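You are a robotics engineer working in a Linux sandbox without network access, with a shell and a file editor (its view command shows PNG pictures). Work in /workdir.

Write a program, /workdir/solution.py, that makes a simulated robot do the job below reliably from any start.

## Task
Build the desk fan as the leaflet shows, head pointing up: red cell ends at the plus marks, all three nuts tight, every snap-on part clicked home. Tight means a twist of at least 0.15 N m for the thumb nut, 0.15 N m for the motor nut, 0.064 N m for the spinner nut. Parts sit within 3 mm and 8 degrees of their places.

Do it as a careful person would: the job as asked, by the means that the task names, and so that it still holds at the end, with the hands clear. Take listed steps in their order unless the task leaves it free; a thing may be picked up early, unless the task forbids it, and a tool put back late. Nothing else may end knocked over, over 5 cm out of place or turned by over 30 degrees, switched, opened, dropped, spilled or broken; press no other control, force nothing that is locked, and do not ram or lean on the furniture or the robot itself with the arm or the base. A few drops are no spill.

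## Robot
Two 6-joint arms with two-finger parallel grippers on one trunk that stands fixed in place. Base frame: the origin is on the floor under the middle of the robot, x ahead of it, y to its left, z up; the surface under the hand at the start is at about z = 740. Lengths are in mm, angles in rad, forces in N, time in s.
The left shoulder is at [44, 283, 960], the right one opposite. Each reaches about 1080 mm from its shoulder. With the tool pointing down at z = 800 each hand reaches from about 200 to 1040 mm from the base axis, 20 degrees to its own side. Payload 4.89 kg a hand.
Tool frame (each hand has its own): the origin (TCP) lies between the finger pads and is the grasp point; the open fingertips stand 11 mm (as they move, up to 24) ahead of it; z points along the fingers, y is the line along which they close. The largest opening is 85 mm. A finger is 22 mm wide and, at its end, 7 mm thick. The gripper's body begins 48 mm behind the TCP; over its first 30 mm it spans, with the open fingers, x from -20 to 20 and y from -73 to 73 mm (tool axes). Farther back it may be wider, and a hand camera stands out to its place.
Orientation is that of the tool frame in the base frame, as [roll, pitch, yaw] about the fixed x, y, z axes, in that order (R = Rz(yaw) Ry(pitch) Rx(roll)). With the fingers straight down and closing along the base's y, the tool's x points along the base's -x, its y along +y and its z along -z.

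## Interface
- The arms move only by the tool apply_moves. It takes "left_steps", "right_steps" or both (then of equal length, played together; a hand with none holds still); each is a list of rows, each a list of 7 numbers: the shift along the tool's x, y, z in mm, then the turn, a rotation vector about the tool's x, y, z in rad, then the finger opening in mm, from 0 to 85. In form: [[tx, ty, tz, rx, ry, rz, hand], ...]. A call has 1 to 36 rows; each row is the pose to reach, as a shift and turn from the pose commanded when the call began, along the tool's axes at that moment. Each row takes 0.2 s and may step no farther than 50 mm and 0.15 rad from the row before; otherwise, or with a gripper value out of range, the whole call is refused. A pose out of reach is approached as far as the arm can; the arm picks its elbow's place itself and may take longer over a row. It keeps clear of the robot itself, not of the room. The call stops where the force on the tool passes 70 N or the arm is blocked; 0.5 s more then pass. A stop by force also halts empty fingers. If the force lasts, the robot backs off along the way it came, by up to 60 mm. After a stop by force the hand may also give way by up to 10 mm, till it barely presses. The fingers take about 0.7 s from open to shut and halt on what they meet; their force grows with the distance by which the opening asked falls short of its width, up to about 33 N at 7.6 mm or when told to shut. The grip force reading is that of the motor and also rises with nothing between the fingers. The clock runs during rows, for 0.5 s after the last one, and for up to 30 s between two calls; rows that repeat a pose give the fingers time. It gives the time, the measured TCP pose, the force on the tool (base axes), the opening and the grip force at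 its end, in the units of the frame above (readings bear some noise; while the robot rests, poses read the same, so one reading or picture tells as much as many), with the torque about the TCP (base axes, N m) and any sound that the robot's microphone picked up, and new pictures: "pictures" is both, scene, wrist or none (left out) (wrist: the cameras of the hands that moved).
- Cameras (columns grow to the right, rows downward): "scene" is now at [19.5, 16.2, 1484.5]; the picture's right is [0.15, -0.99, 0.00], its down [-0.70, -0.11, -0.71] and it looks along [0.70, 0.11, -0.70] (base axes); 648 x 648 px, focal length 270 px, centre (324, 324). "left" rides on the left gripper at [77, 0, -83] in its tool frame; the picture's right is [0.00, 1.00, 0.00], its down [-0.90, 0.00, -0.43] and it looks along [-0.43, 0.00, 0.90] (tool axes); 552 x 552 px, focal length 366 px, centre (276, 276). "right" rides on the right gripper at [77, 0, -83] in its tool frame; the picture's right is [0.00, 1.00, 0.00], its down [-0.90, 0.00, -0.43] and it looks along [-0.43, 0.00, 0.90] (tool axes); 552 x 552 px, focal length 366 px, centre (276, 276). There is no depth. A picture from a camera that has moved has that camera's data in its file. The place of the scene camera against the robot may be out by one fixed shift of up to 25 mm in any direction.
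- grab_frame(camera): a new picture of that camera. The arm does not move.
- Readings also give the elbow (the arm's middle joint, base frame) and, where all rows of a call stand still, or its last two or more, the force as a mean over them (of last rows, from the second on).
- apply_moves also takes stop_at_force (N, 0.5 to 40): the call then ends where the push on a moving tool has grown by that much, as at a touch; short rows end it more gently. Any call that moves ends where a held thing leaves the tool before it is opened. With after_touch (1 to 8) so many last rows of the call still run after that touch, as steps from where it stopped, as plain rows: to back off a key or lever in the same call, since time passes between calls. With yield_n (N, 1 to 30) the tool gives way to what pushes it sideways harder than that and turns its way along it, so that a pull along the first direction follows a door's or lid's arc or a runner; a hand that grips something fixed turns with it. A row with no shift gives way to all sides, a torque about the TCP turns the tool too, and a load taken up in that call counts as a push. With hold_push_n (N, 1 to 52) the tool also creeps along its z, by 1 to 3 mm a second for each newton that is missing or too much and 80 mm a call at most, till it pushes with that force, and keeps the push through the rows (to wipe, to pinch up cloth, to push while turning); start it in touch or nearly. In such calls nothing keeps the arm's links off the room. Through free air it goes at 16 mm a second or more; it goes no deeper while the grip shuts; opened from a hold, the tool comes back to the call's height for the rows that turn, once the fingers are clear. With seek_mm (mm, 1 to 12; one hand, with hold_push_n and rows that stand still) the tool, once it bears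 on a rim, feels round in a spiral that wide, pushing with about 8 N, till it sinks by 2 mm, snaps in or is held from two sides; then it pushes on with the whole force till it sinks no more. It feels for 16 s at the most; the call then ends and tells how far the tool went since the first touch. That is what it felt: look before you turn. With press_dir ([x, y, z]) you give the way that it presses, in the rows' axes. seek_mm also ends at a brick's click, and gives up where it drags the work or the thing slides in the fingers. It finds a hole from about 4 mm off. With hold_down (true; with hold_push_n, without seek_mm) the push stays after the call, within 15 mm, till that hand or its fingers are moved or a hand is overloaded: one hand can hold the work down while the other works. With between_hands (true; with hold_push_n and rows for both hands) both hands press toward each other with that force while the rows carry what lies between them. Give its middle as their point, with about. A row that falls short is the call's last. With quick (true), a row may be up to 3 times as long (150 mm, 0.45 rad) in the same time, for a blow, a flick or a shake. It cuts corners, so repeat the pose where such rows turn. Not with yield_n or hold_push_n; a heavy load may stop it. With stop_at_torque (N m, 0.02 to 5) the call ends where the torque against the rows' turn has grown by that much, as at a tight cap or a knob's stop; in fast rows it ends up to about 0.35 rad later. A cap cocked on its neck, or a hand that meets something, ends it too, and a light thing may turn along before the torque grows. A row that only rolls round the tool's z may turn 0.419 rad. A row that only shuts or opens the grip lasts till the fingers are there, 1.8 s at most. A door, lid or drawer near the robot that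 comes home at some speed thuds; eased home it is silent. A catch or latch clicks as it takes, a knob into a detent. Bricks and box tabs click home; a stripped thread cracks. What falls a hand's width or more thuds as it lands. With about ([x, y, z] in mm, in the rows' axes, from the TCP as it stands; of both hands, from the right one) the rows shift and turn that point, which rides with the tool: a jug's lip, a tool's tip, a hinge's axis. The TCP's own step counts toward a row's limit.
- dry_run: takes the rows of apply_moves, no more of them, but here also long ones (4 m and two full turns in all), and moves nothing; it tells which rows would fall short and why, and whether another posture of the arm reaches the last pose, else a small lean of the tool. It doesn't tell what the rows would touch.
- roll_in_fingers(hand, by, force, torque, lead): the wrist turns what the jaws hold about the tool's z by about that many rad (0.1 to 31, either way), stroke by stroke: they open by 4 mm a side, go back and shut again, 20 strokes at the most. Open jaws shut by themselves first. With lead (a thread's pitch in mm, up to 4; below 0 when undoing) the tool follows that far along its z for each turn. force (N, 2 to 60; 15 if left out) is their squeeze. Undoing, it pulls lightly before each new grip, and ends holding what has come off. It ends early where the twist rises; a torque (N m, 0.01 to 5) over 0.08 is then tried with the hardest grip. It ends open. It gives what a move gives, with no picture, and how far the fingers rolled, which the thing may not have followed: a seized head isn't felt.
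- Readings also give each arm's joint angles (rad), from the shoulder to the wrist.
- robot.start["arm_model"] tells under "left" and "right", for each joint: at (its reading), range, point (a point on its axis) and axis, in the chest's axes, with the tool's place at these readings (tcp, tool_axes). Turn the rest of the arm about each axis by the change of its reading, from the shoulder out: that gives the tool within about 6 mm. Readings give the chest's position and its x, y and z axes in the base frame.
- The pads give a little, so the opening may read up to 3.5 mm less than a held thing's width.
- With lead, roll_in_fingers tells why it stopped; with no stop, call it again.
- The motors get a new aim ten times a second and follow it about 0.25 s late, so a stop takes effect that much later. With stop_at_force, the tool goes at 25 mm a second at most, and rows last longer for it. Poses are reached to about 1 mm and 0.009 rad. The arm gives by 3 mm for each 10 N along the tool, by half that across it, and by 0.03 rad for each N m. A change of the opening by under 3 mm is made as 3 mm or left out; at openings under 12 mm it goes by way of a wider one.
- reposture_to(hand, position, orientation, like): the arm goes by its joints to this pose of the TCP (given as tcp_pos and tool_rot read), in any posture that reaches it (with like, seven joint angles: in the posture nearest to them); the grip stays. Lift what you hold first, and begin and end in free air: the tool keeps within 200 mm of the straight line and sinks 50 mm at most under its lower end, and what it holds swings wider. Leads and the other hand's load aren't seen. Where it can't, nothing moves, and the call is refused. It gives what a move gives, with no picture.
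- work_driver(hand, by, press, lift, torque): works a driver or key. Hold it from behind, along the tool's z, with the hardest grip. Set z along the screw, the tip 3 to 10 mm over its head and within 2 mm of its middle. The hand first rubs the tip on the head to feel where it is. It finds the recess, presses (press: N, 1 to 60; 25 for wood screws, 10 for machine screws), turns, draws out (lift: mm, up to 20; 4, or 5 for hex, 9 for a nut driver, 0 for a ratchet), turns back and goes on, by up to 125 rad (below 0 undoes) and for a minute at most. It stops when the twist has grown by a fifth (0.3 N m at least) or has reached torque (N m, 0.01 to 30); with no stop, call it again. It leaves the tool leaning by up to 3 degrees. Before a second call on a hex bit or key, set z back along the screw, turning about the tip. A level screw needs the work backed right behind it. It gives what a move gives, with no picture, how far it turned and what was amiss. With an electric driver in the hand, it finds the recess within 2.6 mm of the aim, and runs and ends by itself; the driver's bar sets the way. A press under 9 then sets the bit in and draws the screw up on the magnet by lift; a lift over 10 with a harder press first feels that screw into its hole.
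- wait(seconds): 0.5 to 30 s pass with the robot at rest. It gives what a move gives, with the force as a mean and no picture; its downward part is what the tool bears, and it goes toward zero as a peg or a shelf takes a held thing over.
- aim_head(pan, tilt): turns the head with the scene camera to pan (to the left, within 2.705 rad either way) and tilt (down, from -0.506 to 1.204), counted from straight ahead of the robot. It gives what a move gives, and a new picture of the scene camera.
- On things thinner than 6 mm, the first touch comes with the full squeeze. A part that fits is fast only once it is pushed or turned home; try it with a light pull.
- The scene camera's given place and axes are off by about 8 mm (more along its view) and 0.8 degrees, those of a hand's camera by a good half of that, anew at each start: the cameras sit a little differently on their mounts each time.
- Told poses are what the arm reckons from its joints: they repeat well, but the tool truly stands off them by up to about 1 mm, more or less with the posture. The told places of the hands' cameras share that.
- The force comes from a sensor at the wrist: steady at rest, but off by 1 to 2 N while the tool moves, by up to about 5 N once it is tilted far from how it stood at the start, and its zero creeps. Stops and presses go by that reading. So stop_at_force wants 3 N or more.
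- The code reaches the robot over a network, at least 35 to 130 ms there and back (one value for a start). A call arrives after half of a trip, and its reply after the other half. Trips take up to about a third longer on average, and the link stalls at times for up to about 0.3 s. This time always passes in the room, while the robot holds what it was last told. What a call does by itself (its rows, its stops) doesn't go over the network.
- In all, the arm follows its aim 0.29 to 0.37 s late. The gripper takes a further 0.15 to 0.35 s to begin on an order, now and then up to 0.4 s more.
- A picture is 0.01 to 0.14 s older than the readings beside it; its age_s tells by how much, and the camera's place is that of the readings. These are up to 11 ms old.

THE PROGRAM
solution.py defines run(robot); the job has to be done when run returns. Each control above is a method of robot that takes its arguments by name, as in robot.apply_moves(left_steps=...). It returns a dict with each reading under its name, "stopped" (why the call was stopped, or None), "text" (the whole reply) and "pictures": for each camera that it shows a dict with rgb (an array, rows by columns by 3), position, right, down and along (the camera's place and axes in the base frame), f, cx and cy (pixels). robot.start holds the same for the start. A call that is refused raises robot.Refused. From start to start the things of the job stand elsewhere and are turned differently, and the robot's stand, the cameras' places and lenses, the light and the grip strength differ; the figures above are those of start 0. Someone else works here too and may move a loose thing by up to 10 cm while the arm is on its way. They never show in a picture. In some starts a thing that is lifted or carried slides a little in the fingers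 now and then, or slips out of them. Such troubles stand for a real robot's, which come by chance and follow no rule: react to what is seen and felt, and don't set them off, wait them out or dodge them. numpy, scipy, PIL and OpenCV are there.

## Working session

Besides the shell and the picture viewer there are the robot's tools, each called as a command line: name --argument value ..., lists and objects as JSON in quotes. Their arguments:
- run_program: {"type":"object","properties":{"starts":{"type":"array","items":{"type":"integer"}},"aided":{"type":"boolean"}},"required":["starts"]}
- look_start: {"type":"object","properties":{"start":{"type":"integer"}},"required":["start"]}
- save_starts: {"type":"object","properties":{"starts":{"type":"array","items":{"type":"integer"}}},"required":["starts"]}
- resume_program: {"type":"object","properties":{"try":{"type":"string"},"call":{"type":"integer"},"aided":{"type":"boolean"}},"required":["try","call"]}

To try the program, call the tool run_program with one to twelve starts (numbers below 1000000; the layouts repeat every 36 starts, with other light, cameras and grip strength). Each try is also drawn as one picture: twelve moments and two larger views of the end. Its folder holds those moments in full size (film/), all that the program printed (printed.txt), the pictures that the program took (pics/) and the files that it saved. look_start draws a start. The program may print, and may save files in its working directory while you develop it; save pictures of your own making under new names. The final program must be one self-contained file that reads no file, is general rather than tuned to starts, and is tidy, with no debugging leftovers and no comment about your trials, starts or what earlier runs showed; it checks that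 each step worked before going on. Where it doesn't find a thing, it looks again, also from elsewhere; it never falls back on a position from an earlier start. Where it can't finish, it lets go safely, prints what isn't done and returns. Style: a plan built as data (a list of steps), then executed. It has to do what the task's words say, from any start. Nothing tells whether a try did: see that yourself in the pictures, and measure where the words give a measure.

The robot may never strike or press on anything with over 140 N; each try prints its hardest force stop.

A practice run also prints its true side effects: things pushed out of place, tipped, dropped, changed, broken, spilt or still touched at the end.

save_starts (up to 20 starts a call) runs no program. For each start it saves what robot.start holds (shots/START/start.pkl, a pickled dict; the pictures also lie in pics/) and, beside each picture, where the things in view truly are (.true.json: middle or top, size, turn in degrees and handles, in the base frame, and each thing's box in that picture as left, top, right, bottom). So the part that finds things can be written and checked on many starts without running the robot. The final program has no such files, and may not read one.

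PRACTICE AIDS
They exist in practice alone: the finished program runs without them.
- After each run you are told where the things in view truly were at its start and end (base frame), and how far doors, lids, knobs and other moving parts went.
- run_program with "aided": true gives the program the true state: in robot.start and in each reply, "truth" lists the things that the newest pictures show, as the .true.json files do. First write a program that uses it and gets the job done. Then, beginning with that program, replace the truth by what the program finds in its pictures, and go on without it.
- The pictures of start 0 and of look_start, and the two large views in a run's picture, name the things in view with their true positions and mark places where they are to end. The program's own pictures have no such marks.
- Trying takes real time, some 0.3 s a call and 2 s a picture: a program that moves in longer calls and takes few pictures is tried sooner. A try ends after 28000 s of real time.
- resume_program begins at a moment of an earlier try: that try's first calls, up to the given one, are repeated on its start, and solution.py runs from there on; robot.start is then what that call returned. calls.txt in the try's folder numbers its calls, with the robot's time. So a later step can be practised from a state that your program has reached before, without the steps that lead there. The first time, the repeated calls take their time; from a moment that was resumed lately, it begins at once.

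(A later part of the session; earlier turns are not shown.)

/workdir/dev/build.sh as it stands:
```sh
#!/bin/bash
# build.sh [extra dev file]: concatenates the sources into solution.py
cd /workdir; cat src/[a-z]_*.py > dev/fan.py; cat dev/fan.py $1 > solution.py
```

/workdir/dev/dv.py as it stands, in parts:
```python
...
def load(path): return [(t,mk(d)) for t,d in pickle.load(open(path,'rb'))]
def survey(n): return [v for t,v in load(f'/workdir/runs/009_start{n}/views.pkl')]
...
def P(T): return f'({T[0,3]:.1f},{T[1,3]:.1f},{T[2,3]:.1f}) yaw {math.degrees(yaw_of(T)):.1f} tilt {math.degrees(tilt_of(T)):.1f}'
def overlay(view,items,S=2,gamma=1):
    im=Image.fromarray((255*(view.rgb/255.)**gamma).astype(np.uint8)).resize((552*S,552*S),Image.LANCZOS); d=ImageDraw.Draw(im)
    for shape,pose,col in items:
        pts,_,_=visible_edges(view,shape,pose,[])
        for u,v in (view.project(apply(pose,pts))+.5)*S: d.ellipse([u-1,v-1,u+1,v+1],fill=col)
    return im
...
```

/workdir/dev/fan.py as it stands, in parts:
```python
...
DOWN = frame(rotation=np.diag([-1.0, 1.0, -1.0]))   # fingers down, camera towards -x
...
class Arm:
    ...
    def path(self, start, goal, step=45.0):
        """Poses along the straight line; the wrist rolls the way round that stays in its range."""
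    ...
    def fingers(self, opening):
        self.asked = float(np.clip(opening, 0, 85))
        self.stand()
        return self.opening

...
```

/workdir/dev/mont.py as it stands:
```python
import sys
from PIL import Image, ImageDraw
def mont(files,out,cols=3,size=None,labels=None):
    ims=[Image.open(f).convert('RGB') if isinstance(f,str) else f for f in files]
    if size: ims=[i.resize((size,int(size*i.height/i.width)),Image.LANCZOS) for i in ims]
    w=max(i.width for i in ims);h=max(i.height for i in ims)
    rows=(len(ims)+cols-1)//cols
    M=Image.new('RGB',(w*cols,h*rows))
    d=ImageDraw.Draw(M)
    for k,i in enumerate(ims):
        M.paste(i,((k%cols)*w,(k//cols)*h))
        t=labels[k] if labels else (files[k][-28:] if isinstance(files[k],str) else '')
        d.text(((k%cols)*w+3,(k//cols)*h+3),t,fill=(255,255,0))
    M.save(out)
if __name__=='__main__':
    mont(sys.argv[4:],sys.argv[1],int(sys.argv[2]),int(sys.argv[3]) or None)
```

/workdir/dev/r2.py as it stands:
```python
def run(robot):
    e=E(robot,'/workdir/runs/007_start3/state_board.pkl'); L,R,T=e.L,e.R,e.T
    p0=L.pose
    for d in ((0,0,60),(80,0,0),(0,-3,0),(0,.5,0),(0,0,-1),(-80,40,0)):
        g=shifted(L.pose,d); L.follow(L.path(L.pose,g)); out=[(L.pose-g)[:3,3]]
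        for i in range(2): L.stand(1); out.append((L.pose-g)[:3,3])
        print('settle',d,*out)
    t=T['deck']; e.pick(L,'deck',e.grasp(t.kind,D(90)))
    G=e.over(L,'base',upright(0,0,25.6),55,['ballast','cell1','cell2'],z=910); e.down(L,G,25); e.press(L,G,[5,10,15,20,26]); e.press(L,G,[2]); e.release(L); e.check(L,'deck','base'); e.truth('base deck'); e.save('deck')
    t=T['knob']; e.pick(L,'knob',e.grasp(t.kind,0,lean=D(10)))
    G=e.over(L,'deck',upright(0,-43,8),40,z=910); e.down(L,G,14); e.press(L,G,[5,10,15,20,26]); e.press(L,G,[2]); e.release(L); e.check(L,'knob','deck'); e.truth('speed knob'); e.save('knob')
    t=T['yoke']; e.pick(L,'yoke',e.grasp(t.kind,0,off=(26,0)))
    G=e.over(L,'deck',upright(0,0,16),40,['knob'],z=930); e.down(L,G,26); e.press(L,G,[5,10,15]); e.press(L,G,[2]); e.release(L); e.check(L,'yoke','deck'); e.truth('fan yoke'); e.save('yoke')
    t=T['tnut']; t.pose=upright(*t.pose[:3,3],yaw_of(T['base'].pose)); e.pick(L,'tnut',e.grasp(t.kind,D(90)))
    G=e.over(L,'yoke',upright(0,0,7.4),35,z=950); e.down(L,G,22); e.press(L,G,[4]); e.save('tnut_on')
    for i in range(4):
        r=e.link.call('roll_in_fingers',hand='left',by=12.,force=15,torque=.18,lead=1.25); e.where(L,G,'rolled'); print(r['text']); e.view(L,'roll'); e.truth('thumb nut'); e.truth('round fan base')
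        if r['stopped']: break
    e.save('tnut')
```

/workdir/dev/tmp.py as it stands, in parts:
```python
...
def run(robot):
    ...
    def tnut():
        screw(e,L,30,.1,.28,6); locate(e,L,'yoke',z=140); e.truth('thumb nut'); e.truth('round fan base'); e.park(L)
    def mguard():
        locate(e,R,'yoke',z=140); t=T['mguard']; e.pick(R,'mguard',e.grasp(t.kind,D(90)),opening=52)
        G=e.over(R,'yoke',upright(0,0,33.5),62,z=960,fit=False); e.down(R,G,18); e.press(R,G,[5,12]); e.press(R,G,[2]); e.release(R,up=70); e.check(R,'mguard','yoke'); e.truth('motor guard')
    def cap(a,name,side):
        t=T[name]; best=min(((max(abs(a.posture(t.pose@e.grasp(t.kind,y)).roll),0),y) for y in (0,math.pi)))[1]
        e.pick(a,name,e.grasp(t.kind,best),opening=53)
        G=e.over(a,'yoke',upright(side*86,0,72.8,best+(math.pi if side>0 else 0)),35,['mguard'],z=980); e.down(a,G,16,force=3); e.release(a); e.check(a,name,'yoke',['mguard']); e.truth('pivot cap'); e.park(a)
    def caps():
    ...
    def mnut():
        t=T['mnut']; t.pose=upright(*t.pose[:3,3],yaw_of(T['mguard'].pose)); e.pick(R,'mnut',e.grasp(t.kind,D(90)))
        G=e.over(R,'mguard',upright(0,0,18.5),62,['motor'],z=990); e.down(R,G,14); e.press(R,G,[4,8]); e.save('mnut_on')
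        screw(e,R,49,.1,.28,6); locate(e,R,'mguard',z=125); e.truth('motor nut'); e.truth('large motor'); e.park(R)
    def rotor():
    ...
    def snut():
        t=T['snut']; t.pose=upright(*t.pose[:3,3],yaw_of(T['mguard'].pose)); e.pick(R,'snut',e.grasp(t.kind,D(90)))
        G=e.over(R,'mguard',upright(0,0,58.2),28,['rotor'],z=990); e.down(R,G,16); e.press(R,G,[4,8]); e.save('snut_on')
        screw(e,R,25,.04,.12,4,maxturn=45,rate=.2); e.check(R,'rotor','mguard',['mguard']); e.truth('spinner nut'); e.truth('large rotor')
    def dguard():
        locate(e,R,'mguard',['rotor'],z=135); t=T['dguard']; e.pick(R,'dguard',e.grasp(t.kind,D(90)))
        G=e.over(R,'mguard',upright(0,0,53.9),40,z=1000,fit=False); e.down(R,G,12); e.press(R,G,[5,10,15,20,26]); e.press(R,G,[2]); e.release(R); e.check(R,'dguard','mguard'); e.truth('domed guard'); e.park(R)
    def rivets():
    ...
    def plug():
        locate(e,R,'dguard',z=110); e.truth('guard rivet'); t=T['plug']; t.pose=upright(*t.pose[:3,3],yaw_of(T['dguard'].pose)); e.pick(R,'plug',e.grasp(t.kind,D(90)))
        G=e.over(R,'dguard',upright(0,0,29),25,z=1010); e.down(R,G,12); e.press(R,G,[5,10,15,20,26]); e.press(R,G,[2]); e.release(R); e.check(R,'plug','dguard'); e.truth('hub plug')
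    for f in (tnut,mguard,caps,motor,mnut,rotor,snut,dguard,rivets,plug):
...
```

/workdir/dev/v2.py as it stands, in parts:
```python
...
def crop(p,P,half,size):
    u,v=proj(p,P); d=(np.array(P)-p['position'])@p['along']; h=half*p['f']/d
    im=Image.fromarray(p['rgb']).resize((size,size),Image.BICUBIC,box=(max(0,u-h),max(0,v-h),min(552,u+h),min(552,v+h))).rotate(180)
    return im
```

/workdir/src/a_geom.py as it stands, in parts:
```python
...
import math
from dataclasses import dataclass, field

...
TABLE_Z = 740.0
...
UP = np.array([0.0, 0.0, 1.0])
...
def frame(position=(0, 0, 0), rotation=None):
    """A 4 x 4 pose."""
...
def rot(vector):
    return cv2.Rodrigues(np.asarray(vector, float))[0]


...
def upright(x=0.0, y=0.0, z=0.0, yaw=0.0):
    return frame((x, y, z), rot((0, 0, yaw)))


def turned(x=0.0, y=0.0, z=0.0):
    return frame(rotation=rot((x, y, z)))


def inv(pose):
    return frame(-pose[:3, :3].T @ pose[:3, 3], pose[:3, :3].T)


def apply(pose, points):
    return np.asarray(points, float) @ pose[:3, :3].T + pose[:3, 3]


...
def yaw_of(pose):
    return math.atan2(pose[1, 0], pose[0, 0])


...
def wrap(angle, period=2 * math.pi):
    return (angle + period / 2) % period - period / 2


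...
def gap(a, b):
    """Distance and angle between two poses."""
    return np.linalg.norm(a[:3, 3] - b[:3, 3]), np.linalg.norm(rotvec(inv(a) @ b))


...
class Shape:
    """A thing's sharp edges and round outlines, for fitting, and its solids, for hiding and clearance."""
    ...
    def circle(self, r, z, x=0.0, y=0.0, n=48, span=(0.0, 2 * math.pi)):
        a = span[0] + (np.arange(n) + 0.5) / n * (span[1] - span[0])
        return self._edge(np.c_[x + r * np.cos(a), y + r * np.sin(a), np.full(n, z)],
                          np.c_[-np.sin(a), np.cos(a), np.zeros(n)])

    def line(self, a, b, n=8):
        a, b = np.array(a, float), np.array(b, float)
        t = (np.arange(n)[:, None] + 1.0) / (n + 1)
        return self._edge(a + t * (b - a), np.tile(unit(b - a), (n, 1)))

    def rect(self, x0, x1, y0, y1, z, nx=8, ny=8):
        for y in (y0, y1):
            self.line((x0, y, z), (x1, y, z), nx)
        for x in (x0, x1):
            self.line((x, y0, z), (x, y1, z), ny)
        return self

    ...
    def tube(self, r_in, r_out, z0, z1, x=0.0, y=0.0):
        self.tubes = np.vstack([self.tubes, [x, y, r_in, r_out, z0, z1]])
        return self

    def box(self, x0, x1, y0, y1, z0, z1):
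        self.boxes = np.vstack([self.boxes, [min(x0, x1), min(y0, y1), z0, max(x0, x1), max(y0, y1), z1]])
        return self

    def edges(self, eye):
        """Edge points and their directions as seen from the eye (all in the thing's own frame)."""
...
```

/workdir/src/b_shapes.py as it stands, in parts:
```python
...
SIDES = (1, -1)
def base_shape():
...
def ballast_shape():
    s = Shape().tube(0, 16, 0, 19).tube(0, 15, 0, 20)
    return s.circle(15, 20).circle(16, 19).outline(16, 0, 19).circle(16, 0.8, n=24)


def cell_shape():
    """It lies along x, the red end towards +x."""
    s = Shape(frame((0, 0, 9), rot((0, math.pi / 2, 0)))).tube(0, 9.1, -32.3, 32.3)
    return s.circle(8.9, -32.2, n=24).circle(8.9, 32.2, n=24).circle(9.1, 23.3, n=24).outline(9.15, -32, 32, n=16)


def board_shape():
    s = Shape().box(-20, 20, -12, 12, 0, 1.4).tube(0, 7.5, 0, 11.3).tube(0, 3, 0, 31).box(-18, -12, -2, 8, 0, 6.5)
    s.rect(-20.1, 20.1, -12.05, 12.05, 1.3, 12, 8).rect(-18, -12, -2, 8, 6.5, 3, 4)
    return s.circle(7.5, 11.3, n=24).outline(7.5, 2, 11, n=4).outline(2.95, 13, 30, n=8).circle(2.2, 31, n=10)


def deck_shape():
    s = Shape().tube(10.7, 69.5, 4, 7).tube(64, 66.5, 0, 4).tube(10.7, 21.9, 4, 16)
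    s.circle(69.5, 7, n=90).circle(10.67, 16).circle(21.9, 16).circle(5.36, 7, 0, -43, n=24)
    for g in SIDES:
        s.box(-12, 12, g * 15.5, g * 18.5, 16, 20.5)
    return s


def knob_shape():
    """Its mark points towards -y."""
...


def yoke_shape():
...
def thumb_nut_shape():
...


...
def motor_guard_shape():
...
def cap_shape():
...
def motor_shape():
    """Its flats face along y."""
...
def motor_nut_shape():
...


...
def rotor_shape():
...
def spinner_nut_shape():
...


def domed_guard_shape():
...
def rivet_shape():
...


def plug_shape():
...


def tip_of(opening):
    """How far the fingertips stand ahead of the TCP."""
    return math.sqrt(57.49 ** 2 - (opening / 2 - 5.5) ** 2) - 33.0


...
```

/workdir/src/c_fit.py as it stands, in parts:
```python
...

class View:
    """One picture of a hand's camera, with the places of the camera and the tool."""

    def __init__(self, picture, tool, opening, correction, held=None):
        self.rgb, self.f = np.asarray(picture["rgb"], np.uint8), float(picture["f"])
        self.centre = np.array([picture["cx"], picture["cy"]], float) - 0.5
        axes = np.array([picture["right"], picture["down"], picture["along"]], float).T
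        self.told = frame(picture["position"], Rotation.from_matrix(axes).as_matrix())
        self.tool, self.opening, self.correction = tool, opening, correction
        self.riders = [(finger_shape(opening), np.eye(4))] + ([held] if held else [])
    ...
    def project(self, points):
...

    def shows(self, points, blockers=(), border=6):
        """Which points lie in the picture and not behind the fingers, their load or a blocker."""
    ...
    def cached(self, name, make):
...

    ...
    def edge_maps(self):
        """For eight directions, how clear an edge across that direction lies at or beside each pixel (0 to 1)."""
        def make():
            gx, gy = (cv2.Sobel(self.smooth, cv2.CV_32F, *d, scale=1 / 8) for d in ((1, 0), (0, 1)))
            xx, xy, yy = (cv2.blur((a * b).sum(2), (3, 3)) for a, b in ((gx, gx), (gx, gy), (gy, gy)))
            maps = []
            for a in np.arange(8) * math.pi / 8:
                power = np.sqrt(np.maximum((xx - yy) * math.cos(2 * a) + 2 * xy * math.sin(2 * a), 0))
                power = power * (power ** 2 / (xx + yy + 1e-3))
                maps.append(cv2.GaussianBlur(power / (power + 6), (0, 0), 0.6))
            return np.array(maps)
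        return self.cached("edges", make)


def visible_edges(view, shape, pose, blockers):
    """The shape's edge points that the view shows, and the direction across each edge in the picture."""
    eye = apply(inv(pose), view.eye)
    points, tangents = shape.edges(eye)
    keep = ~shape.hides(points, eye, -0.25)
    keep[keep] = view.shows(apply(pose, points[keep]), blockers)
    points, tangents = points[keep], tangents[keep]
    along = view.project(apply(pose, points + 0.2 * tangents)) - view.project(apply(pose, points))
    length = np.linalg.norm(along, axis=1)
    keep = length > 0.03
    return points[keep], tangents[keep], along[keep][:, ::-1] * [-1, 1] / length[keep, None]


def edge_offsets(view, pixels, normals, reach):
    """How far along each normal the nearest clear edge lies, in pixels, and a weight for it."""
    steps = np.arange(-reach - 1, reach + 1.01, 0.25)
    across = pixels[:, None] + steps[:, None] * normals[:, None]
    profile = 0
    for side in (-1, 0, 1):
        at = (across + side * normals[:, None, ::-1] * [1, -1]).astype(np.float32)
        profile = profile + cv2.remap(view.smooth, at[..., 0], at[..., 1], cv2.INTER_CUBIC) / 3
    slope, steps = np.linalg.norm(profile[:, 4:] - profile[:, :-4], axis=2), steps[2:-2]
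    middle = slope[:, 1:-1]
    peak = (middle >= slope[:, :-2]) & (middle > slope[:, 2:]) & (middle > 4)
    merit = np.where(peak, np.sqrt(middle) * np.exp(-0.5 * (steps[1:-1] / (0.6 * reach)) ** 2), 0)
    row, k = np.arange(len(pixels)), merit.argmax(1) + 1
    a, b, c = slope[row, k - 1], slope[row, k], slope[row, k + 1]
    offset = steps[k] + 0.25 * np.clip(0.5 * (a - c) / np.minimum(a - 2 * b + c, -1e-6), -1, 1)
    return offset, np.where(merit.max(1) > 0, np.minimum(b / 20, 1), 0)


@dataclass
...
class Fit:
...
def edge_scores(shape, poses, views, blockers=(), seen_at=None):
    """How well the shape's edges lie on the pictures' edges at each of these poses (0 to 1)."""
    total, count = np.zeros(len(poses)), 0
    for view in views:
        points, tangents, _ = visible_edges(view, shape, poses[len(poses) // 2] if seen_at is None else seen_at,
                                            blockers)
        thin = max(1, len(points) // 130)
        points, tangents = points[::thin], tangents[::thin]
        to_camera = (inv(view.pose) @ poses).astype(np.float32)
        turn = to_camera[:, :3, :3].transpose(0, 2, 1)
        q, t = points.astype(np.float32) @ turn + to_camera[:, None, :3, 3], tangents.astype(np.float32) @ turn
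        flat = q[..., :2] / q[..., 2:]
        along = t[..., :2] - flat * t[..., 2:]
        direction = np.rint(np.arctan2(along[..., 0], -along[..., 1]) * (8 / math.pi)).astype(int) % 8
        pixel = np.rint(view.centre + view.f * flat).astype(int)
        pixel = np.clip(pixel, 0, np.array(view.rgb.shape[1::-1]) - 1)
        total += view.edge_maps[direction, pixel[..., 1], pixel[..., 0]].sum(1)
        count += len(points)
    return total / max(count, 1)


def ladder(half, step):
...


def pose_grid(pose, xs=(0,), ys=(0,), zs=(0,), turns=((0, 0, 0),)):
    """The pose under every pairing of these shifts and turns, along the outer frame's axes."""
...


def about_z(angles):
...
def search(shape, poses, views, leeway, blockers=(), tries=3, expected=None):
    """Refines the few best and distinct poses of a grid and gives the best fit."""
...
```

```bash
cd /workdir && python3 - <<'EOF'
s=open('src/b_shapes.py').read()
s=s.replace('''def tip_of(opening):''','''def tray_shape():
    s = Shape().box(-51.5, 51.5, -41.3, 41.3, 0, 8).rect(-51.5, 51.5, -41.3, 41.3, 8, 20, 16)
    s.rect(-51.5, 51.5, -41.3, 41.3, 0, 10, 8)
    for x in (-34, 4.5):
        s.rect(x - 10, x + 10, -34, 34, 12, 3, 10)
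        for g in SIDES:
            s.box(x + g * 9.8, x + g * 11.5, -35, 35, 0, 12)
    for g in SIDES:
        s.tube(3.2, 6.6, 0, 21, 38.3, g * 22).circle(6.6, 21, 38.3, g * 22, 12).circle(3.2, 21, 38.3, g * 22, 12)
    return s


def leaflet_shape():
    """Its frame lies in the middle of its lower edge; it leans back towards +x."""
    s = Shape(turned(y=math.pi / 6)).box(0, 60, -213.5, 213.5, 0, 310).line((0, -213.5, 0), (0, 213.5, 0), 60)
    for g in SIDES:
        s.line((0, g * 213.5, 0), (0, g * 213.5, 120), 12)
    return s


def tip_of(opening):''')
open('src/b_shapes.py','w').write(s)

s=open('src/c_fit.py').read()
s=s.replace('''        return self.cached("edges", make)
''','''        return self.cached("edges", make)

    @property
    def colours(self):
        """How much each pixel is of each colour (0 to 255), judged against the table's own."""
        def make():
            log = np.log(cv2.GaussianBlur(self.rgb, (0, 0), 0.9).astype(np.float32) + 8)
            u, v, light = log[..., 0] - log[..., 1], log[..., 2] - log[..., 1], log[..., 1]
            teal = (u < -0.22) & (np.abs(v) < 0.2)
            table = [np.median(c[teal]) for c in (u, v, light)] if teal.mean() > 0.03 else (-0.39, -0.02, 4.9)
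            u, v, light = u - table[0], v - table[1], light - table[2]
            plain, tinted = ramp(np.abs(v), 0.14, 0.08), ramp(u, 0.14, 0.28)
            violet, bright = tinted * ramp(v, 0.06, 0.12), tinted * plain * ramp(light, -0.4, -0.15)
            maps = dict(table=ramp(u, 0.22, 0.12) * ramp(np.abs(v), 0.2, 0.12), violet=violet, bright=bright,
                        lilac=np.minimum(violet + 0.7 * bright * ramp(light, 0.25, 0.4), 1),
                        dark=tinted * plain * ramp(light, -0.15, -0.4), mesh=ramp(u, 0.03, 0.18) * plain,
                        green=ramp(u, 0.4, 0.25) * ramp(v, -0.12, -0.24), red=ramp(u, 0.55, 0.8),
                        gold=tinted * ramp(v, -0.1, -0.25), blue=ramp(u, 0.25, 0.1) * ramp(v, 0.15, 0.35))
            return {name: (255 * share).astype(np.uint8) for name, share in maps.items()}
        return self.cached("colours", make)

    @property
    def worth(self):
        """What each pixel tells of the table: the more the steeper it looks down, nothing behind the fingers."""
        def make():
            rows, columns = self.rgb.shape[:2]
            pixels = np.stack(np.meshgrid(np.arange(4, columns, 8), np.arange(4, rows, 8)), -1)
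            rays = np.c_[(pixels.reshape(-1, 2) - self.centre) / self.f, np.ones(pixels.size // 2)]
            rays = rays / np.linalg.norm(rays, axis=1, keepdims=True) @ self.pose[:3, :3].T
            worth = (self.shows(self.eye + 250 * rays) * np.maximum(-rays[:, 2], 0) ** 3).reshape(pixels.shape[:2])
            worth[-5:] = 0
            return cv2.resize(ndimage.minimum_filter(worth, 3, mode="nearest").astype(np.float32), (columns, rows))
        return self.cached("worth", make)
''')
s=s.replace('''            return np.array(maps)
''','''            return (255 * np.array(maps)).astype(np.uint8)
''').replace("across that direction lies at or beside each pixel (0 to 1)","across that direction lies at or beside each pixel (0 to 255)").replace("return total / max(count, 1)","return total / 255 / max(count, 1)")
s=s.replace('''class View:
''','''def ramp(value, zero, one):
    return np.clip((value - zero) / (one - zero), 0, 1)


class View:
''')
open('src/c_fit.py','w').write(s)
EOF
cat > src/e_kinds.py <<'EOF'


# --------------------------------------------------------------------------- the things of the job

TURN = 2 * math.pi


@dataclass
class Grip:
    """A way to hold a thing, in its own frame."""
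    width: float                    # of what the fingers close on
    tips: float                     # height of the fingertips
    yaws: tuple = None              # the tool's turn about the thing's z; None: any
    offsets: tuple = ((0, 0),)      # places of the pads' middle
    fitting: bool = True            # False: good only for moving the thing on the table

    def pose(self, yaw, offset, lean):
        """The tool's pose. It leans about the line along which the fingers close."""
        corner = 6.5 * abs(math.sin(lean)) - 4.5 * (1 - math.cos(lean))
        return (upright(*offset, self.tips + corner + 4 * math.cos(lean), yaw) @ turned(y=-lean) @ DOWN
                @ frame((0, 0, 4 - tip_of(self.width))))


@dataclass(eq=False)
class Kind:
    name: str
    shape: Shape
    colour: str                     # of its upper faces
    period: float                   # the turn after which it looks the same; 0 if it is round
    grips: tuple = ()
    marks: tuple = ()               # telling points with their colours
    count: int = 1
    rests: tuple = (0.0,)           # heights over the table at which it may lie

    @cached_property
    def bounds(self):
        """Radius and height."""
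        points = self.shape.edges(np.array([1e3, 0, 0]))[0]
        return np.hypot(points[:, 0], points[:, 1]).max(), points[:, 2].max()

    @property
    def radius(self):
        return self.bounds[0]

    @property
    def height(self):
        return self.bounds[1]

    def turns(self, step):
        """Turns about z that cover all its looks and move its rim by about this many mm each."""
        return np.linspace(0, self.period, max(1, math.ceil(self.period * self.radius / step)), endpoint=False)

    def leeway(self, shift, height, tilt):
        return [shift, shift, height, tilt, tilt, 0.2 if self.period else 0]

    @cached_property
    def probes(self):
        """Groups of points with the colour that each should show: on the thing, around it and its marks."""
        if not self.colour:
            return [[mark for mark in self.marks if (mark[1] == "table") == around] for around in (False, True)]
        step = max(1.5, self.radius / 22)
        axis, levels = ladder(self.radius + 8, step), np.arange(0.5, self.height + 1, 2.0)
        grid = np.stack(np.meshgrid(axis, axis, levels, indexing="ij"), -1)
        solid = (self.shape.distance(grid.reshape(-1, 3)) < 0.6).reshape(grid.shape[:3])
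        tops, foot = (solid * (levels + 1)).max(2), solid.any(2)
        inside = ndimage.distance_transform_edt(foot) * step > 2
        outside = np.abs(ndimage.distance_transform_edt(~ndimage.binary_fill_holes(foot)) * step - 5.5) < 0.7 * step
        groups = []
        for where, colour, count in ((inside, self.colour, 36), (outside, "table", 24)):
            cells = np.random.default_rng(0).permutation(np.argwhere(where))[:count]
            groups.append([((axis[i], axis[j], tops[i, j]), colour) for i, j in cells])
        return groups + ([list(self.marks)] if self.marks else [])


FLATS, CROSS = (0, math.pi), (math.pi / 2, -math.pi / 2)
LEAFLET_MARKS = (tuple(((5, y, 8), "bright") for y in range(-204, 205, 24))
                 + tuple(((-7, y, 0), "table") for y in range(-200, 201, 40))
                 + tuple(((x, y, 0), "table") for x in (4, 12, 20) for y in (-222, 222)))

LEAFLET = Kind("leaflet", leaflet_shape(), None, TURN, marks=LEAFLET_MARKS)
TRAY = Kind("cell holder", tray_shape(), "dark", TURN)
BASE = Kind("base", base_shape(), "lilac", TURN)
BALLAST = Kind("ballast", ballast_shape(), "bright", 0, (Grip(32, 9),))
CELL = Kind("cell", cell_shape(), "green", TURN, (Grip(18.2, 6.6, FLATS, ((-20, 0), (20, 0))),),
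            marks=(((28, 0, 17), "red"),), count=2, rests=(0.0, 4.0, 8.0))
BOARD = Kind("speed board", board_shape(), "green", TURN, (Grip(6, 12.5),),
             marks=(((-15, 3, 6), "bright"), ((4, 3, 11), "blue"), ((-4, -3, 11), "blue")))
DECK = Kind("deck", deck_shape(), "lilac", TURN, (Grip(43.8, 7.7),))
KNOB = Kind("speed knob", knob_shape(), "bright", TURN, (Grip(24, 3),))
YOKE = Kind("yoke", yoke_shape(), "violet", math.pi, (Grip(29.6, 0.8, FLATS, ((26, 0), (-26, 0))),))
THUMB_NUT = Kind("thumb nut", thumb_nut_shape(), "dark", 0, (Grip(29.6, 7),))
MOTOR_GUARD = Kind("motor guard", motor_guard_shape(), "mesh", math.pi, (Grip(39.6, 12),))
CAP = Kind("pivot cap", cap_shape(), "bright", math.pi,
           (Grip(41.2, 9.5, FLATS), Grip(15.5, 8, CROSS, fitting=False)), count=2)
MOTOR = Kind("motor", motor_shape(), "bright", math.pi, (Grip(24, 22.5, FLATS), Grip(32, 18, CROSS, fitting=False)))
MOTOR_NUT = Kind("motor nut", motor_nut_shape(), "dark", 0, (Grip(49, 5),))
ROTOR = Kind("rotor", rotor_shape(), "violet", TURN / 5, (Grip(28, 15),))
SPINNER_NUT = Kind("spinner nut", spinner_nut_shape(), "bright", 0, (Grip(25.4, 4),))
DOMED_GUARD = Kind("domed guard", domed_guard_shape(), "mesh", math.pi, (Grip(36.8, 30),))
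PIN = Kind("push pin", rivet_shape(), "dark", 0, (Grip(13, 11.5, offsets=((4.5, 0), (-4.5, 0), (0, 0))),),
           count=2, rests=(0.0, 10.3))
PLUG = Kind("hub plug", plug_shape(), "violet", 0, (Grip(38.2, 9),),
            marks=(((0, 0, 17), "gold"), ((6, 0, 17), "gold"), ((-6, 0, 17), "gold")))

KINDS = (LEAFLET, TRAY, BASE, DECK, YOKE, MOTOR_GUARD, DOMED_GUARD, ROTOR, CELL, MOTOR_NUT, PLUG, BOARD, MOTOR,
         BALLAST, THUMB_NUT, CAP, SPINNER_NUT, KNOB, PIN)


@dataclass(eq=False)
class Thing:
    kind: Kind
    pose: np.ndarray
    fitted: bool = False            # it is part of the fan by now

    @property
    def solid(self):
        return self.kind.shape, self.pose

    @property
    def position(self):
        return self.pose[:3, 3]

    def distance(self, points):
        return self.kind.shape.distance(apply(inv(self.pose), points))
EOF
cat > src/f_find.py <<'EOF'


# --------------------------------------------------------------------------- finding things on the table

class Chart:
    """The colours that some views show over a stretch of the table, as maps seen from above."""
    STEP = 2.5

    def __init__(self, views, low, high):
        self.views, self.low = views, np.array(low, float)
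        self.size = tuple(int(n) for n in (np.array(high) - low) / self.STEP)
        self.layers, self.worths = {}, {}

    def warp(self, view, picture, level):
        plane = np.array([[self.STEP, 0, self.low[0]], [0, self.STEP, self.low[1]], [0, 0, TABLE_Z + level], [0, 0, 1]])
        lens = np.array([[view.f, 0, view.centre[0]], [0, view.f, view.centre[1]], [0, 0, 1]])
        return cv2.warpPerspective(picture, lens @ (inv(view.pose) @ plane)[:3], self.size,
                                   flags=cv2.INTER_LINEAR | cv2.WARP_INVERSE_MAP)

    def layer(self, colour, height):
        """Where this colour is at this height. Bare table needs to show in one view only."""
        level = 6 * round(height / 6)
        if (colour, level) not in self.layers:
            if colour == "table":
                shares = (self.warp(v, v.colours[colour] * (v.worth > 0.1), level) for v in self.views)
                layer = reduce(np.maximum, shares)
            else:
                if level not in self.worths:
                    self.worths[level] = sum(self.warp(v, v.worth, level) for v in self.views) + 0.02
                layer = sum(self.warp(v, v.colours[colour] * v.worth, level) for v in self.views) / self.worths[level]
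            self.layers[colour, level] = np.pad(layer.astype(np.uint8), 92)
        return self.layers[colour, level]

    def likeness(self, kind):
        """For each place, how well the kind's colours fit there (0 to 1), and the turn at which they do."""
        columns, rows = self.size
        best, turns = np.zeros((rows, columns), np.float32), np.zeros((rows, columns), np.float32)
        for yaw in kind.turns(7):
            score, turn = np.ones((rows, columns), np.float32), rot((0, 0, yaw))
            for floor, group in zip((0.0, 0.3, 0.4), kind.probes):
                total = np.zeros((rows, columns), np.uint16)
                for point, colour in group:
                    i, j = np.rint((turn @ point)[:2] / self.STEP).astype(int) + 92
                    total += self.layer(colour, point[2])[j:j + rows, i:i + columns]
                score *= np.float32(floor) + total * np.float32((1 - floor) / 255 / len(group))
            turns[score > best] = yaw
            np.maximum(best, score, out=best)
        return best, turns

    def proposals(self, kind, taken, most):
        """The likeliest poses of the kind that are clear of the things taken."""
        score, turns = self.likeness(kind)
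        poses, floor = [], max(0.1, 0.3 * score.max())
        for _ in range(40):
            j, i = np.unravel_index(score.argmax(), score.shape)
            if score[j, i] < floor or len(poses) == most:
                break
            pose = upright(*(self.low + self.STEP * np.array([i, j])), TABLE_Z, turns[j, i])
            if not any(clashes(Thing(kind, pose), other) for other in taken):
                poses.append(pose)
            cv2.circle(score, (int(i), int(j)), int(max(0.7 * kind.radius, 9) / self.STEP), 0, -1)
        return poses


def clashes(thing, other):
    """Whether two things would take up the same room."""
    if {thing.kind, other.kind} == {CELL, TRAY}:
        return False
    small, large = sorted((thing, other), key=lambda t: t.kind.radius)
    if large.kind in (LEAFLET, TRAY, YOKE, CELL, CAP, BOARD):
        return large.distance(small.position + np.outer((4, 0.7 * small.kind.height), UP)).min() < 1
    return np.linalg.norm((small.position - large.position)[:2]) < 0.7 * large.kind.radius + 0.3 * small.kind.radius


def nearest_views(views, pose, kind, most=3):
    """The views that show the place best."""
    ring = apply(pose, [(x * kind.radius, y * kind.radius, 10) for x, y in ((0, 0), (1, 0), (-1, 0), (0, 1), (0, -1))])
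    merits = [v.shows(ring).mean() ** 2 / np.linalg.norm(v.eye - ring[0]) ** 2 for v in views]
    return [views[k] for k in np.argsort(merits)[::-1][:most] if merits[k] > 0]


def colour_match(kind, pose, views, blockers):
    """How well the colours on the thing and of its marks agree with the views (0 to 1)."""
    match = 1.0
    for floor, group in zip((0.0, 0.4), kind.probes[::2]):
        points, shares = apply(pose, [point for point, _ in group]), []
        for view in views:
            pixels = np.rint(view.project(points)).astype(int)
            shares += [view.colours[colour][y, x] / 255
                       for (x, y), (_, colour), seen in zip(pixels, group, view.shows(points, blockers)) if seen]
        match *= floor + (1 - floor) * (np.mean(shares) if shares else 0.5)
    return match


def settle(kind, pose, views, blockers, span):
    """Fits a thing that lies on the table within the span of this pose, at any turn; gives the fit and its merit."""
    pixel = min(np.linalg.norm(view.eye - pose[:3, 3]) / view.f for view in views)
    pose, leeway = upright(*pose[:2, 3], TABLE_Z, yaw_of(pose)), kind.leeway(5, 0.5, 0.003)
    wobble = ladder(7 / kind.radius, 2 * pixel / kind.radius) if kind.period else [0]
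    shifts = ladder(span, 1.6 * pixel)
    fits = [search(kind.shape, pose_grid(pose, shifts, shifts, [rest], about_z(wobble)), views, leeway, blockers, 2)
            for rest in kind.rests]
    best = max(fits, key=lambda fit: fit.share + 0.1 * (fit is fits[0]))
    fits = [best]
    if kind.period:
        near = ladder(1, 1)
        fits.append(search(kind.shape, pose_grid(best.pose, near, near, turns=about_z(kind.turns(1.5 * pixel))),
                           views, leeway, blockers, 3, best.pose))
    if kind is CELL and len(views) > 1:
        slopes = [best.pose[:3, 1] * a for a in ladder(0.24, 0.04)]
        fit = search(kind.shape, pose_grid(best.pose, ladder(3, 1), ladder(3, 1), ladder(4, 1), slopes), views,
                     kind.leeway(5, 4, 0.15), blockers, 2)
        x = fit.pose[:3, 0]
        lying = frame(apply(fit.pose, (0, 0, 9)), rot((0, 0, yaw_of(fit.pose))) @ rot((0, -math.asin(x[2]), 0)))
        if fit.share > best.share + 0.1:
            fits.append(Fit(lying @ frame((0, 0, -9)), fit.share, fit.count, fit.spread))
    merits = [fit.share * min(1, fit.count / 25) * (0.25 + 0.75 * colour_match(kind, fit.pose, views, blockers))
              for fit in fits]
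    return fits[int(np.argmax(merits))], max(merits)


def find_things(views, wanted, known, low, high):
    """Looks for things of the wanted kinds between the two corners; gives those found."""
    chart, found = Chart(views, low, high), []
    for large in (True, False):
        taken, offers = known + found, []
        blockers = [thing.solid for thing in taken]
        for kind in dict.fromkeys(k for k in wanted if (k.radius > 50) == large):
            poses = chart.proposals(kind, taken, wanted.count(kind) + (1 if large else 3))
            if kind is PIN:
                poses += [tray.pose @ frame((38.3, g * 22, 0)) for tray in taken if tray.kind is TRAY for g in SIDES]
            for pose in poses:
                near = nearest_views(views, pose, kind)
                if near:
                    nearby = [b for b in blockers if np.linalg.norm(b[1][:3, 3] - pose[:3, 3]) < 250]
                    fit, merit = settle(kind, pose, near, nearby, 6 + kind.radius / 40)
                    offers.append((merit, Thing(kind, fit.pose)))
        for merit, thing in sorted(offers, key=lambda offer: -offer[0]):
            missing = wanted.count(thing.kind) - sum(other.kind is thing.kind for other in found)
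            if merit > 0.25 and missing and not any(clashes(thing, other) for other in known + found):
                found.append(thing)
                thing.merit = merit; thing.rivals = [(round(m, 2), t.kind.name) for m, t in offers if t is not thing and (t.kind is thing.kind or gap(t.pose, thing.pose)[0] < 15) and m > .2]  # DEV
    return found
EOF
sed -i 's/^from dataclasses import dataclass, field/from dataclasses import dataclass\nfrom functools import cached_property, reduce/' src/a_geom.py
cat > dev/t2.py <<'EOF'
import sys,time; sys.path.insert(0,'/workdir/dev')
from dv import *
cv2.setNumThreads(1)
TT=pickle.load(open('/workdir/dev/truth9.pkl','rb'))
NAME={'base':'round fan base','ballast':'steel ballast','cell':'long cell','deck':'base deck','yoke':'fan yoke','motor':'large motor','rotor':'large rotor','push pin':'guard rivet'}
for n in map(int,sys.argv[1:]):
    V=survey(n); t0=time.process_time(); wanted=[k for k in KINDS for _ in range(k.count)]
    F=find_things(V,wanted,[],(390,-640),(1220,820)); print('start',n,len(F),'of',len(wanted),f'{time.process_time()-t0:.1f}s', [k.name for k in KINDS if sum(t.kind is k for t in F)<k.count])
    for t in F:
        c=[x for x in TT[n] if x['name']==NAME.get(t.kind.name,t.kind.name)]; e=''; bad=False
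        if len(c)==t.kind.count:
            x=min(c,key=lambda x:np.linalg.norm(x['centre'][:2]-t.position[:2])); d=t.position-[*x['centre'][:2],x['foot_top_z'][0]]
            dy=math.degrees(wrap(yaw_of(t.pose)-math.radians(x['yaw']),t.kind.period)) if t.kind.period else 0; e=f'err {d} {dy:.0f}'; bad=np.linalg.norm(d)>(6 if t.kind is ROTOR else 4) or abs(dy)>6
        rv=sorted(t.rivals)[::-1]; rv=[r for r in rv if not (t.kind.count==2 and r is rv[0] and r[1]==t.kind.name)][:2]
        if bad or t.merit<.5 or (rv and rv[0][0]>t.merit-.15) or len(sys.argv)==2: print(f'  {"BAD" if bad else "   "} {t.kind.name:12}',P(t.pose),f'{t.merit:.2f}',e,[(float(a),b) for a,b in rv])
    pickle.dump([(t.kind.name,t.pose) for t in F],open(f'/workdir/dev/found{n}.pkl','wb'))
EOF
dev/build.sh; OMP_NUM_THREADS=1 python3 dev/t2.py 0
```

```text
start 0 21 of 22 9.5s ['speed knob']
      leaflet      (987.3,114.9,739.2) yaw -3.3 tilt 0.3 0.92  [(0.41, 'leaflet')]
      domed guard  (877.8,-300.6,739.7) yaw 42.8 tilt 0.0 0.90 err [ 0.79  0.36 -0.28] -0 [(0.25, 'domed guard'), (0.22, 'motor guard')]
      yoke         (808.1,352.1,738.8) yaw 101.0 tilt 0.0 0.85 err [ 0.08  1.12 -1.2 ] -0 []
      deck         (673.6,321.6,738.9) yaw -86.0 tilt 0.0 0.83 err [-0.39  0.63 -1.14] 0 [(0.37, 'deck')]
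      motor guard  (677.3,-65.3,739.2) yaw -89.5 tilt 0.0 0.78 err [ 0.33 -0.34 -0.79] -0 [(0.25, 'domed guard'), (0.22, 'motor guard')]
      base         (744.0,122.2,739.9) yaw -90.8 tilt 0.0 0.74 err [ 1.04  1.21 -0.11] 0 [(0.37, 'deck')]
      rotor        (853.0,552.0,740.0) yaw 46.6 tilt 0.0 0.73 err [-1.01 -1.04  0.04] -0 []
  BAD cell holder  (665.9,465.9,739.7) yaw 92.2 tilt 0.0 0.25 err [ 6.87 -9.12 -0.27] -180 []
      pivot cap    (932.5,183.8,740.0) yaw -164.5 tilt 0.0 0.89 err [ 0.5   0.76 -0.01] 0 [(0.63, 'pivot cap'), (0.4, 'pivot cap')]
      motor nut    (911.1,-66.5,738.9) yaw 0.0 tilt 0.0 0.87 err [ 1.08  0.53 -1.15] 0 [(0.6, 'motor nut'), (0.22, 'thumb nut')]
      thumb nut    (581.2,141.3,739.5) yaw 0.0 tilt 0.0 0.83 err [ 0.24  0.28 -0.45] 0 [(0.22, 'thumb nut'), (0.22, 'push pin')]
      pivot cap    (881.9,147.1,739.1) yaw 66.0 tilt 0.0 0.79 err [ 0.87  1.14 -0.86] 0 [(0.63, 'pivot cap'), (0.4, 'pivot cap')]
      spinner nut  (802.8,-84.1,739.5) yaw -0.0 tilt 0.0 0.76 err [ 0.75 -0.09 -0.54] 0 [(0.55, 'spinner nut'), (0.38, 'speed knob')]
      motor        (870.1,60.5,738.6) yaw 135.1 tilt 0.1 0.72 err [ 1.06  0.45 -1.42] -2 [(0.27, 'motor'), (0.24, 'ballast')]
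      ballast      (925.5,308.2,739.3) yaw -0.0 tilt 0.0 0.69 err [-0.48  1.19 -0.7 ] 0 [(0.32, 'ballast'), (0.31, 'ballast')]
      push pin     (563.7,424.1,739.8) yaw -0.0 tilt 0.0 0.67 err [-0.33  0.08 -0.25] 0 [(0.25, 'push pin'), (0.24, 'push pin')]
      cell         (656.8,509.0,747.9) yaw 2.3 tilt 0.0 0.57 err [-0.16 -0.03 -0.06] 0 []
      cell         (650.7,613.8,739.9) yaw -40.2 tilt 0.0 0.48 err [-1.33  0.79 -0.12] -0 []
      hub plug     (935.1,66.0,739.6) yaw 0.0 tilt 0.0 0.45 err [ 1.13  1.01 -0.36] 0 []
      speed board  (985.6,387.4,738.9) yaw -31.6 tilt 0.0 0.42 err [-0.38  1.41 -1.08] 0 []
  BAD push pin     (889.2,-61.3,740.0) yaw 0.0 tilt 0.0 0.25 err [ 325.23 -485.33    0.04] 0 [(0.34, 'push pin'), (0.24, 'push pin')]
```

```bash
cd /workdir
python3 - <<'EOF'
import sys; sys.path.insert(0,'/workdir/dev')
from dv import *
V=survey(0); ch=Chart(V,(390,-640),(1220,820)); ims=[]
for k,pos in ((TRAY,(659,475)),(KNOB,(894,241)),(PIN,(656,555))):
    sc,tn=ch.likeness(k); i,j=((np.array(pos)-ch.low)/2.5).astype(int); print(k.name,sc.max(),sc[j-3:j+4,i-3:i+4].max(),np.degrees(tn[j,i]))
    ps=ch.proposals(k,[],6); print([P(p) for p in ps])
    p=upright(*pos,740,math.radians(-88)); near=nearest_views(V,p,k); f,m=settle(k,p,near,[],6); print(P(f.pose),f.share,f.count,m,colour_match(k,f.pose,near,[]))
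    for v in near:
        c=v.project(f.pose[:3,3])*4; h=260 if k is TRAY else 100
        ims.append(overlay(v,[(k.shape,f.pose,'red')],4,.7).crop((c[0]-h,c[1]-h,c[0]+h,c[1]+h)))
mont(ims,'/workdir/view/c.png',3,420)
EOF
```

```text
cell holder 0.8048209 0.7942266 271.57895
['(665.0,457.5,740.0) yaw -176.8 tilt 0.0', '(652.5,507.5,740.0) yaw -12.6 tilt 0.0', '(625.0,472.5,740.0) yaw 75.8 tilt 0.0', '(692.5,492.5,740.0) yaw -56.8 tilt 0.0', '(490.0,-365.0,740.0) yaw -88.4 tilt 0.0', '(517.5,337.5,740.0) yaw -56.8 tilt 0.0']
(657.6,475.1,739.3) yaw -88.2 tilt 0.0 0.6642149686813354 534 0.5665180391207575 0.8038849184533626
speed knob 0.98921573 0.9068628 261.81815
['(802.5,-82.5,740.0) yaw 32.7 tilt 0.0', '(877.5,150.0,740.0) yaw -98.2 tilt 0.0', '(930.0,195.0,740.0) yaw -130.9 tilt 0.0', '(932.5,310.0,740.0) yaw 98.2 tilt 0.0', '(932.5,187.5,740.0) yaw -130.9 tilt 0.0', '(890.0,145.0,740.0) yaw -98.2 tilt 0.0']
(894.1,242.0,740.2) yaw 144.6 tilt 0.0 0.7227462530136108 336 0.7222738698417065 0.9991285403050109
push pin 0.8194779 0.7254902 0.0
['(890.0,-60.0,740.0) yaw 0.0 tilt 0.0', '(580.0,147.5,740.0) yaw 0.0 tilt 0.0', '(562.5,422.5,740.0) yaw 0.0 tilt 0.0', '(900.0,-52.5,740.0) yaw 0.0 tilt 0.0', '(887.5,-67.5,740.0) yaw 0.0 tilt 0.0', '(575.0,140.0,740.0) yaw 0.0 tilt 0.0']
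(655.9,556.4,739.8) yaw -88.0 tilt 0.0 0.7516354918479919 151 0.7094071688718915 0.9250907770515613
```

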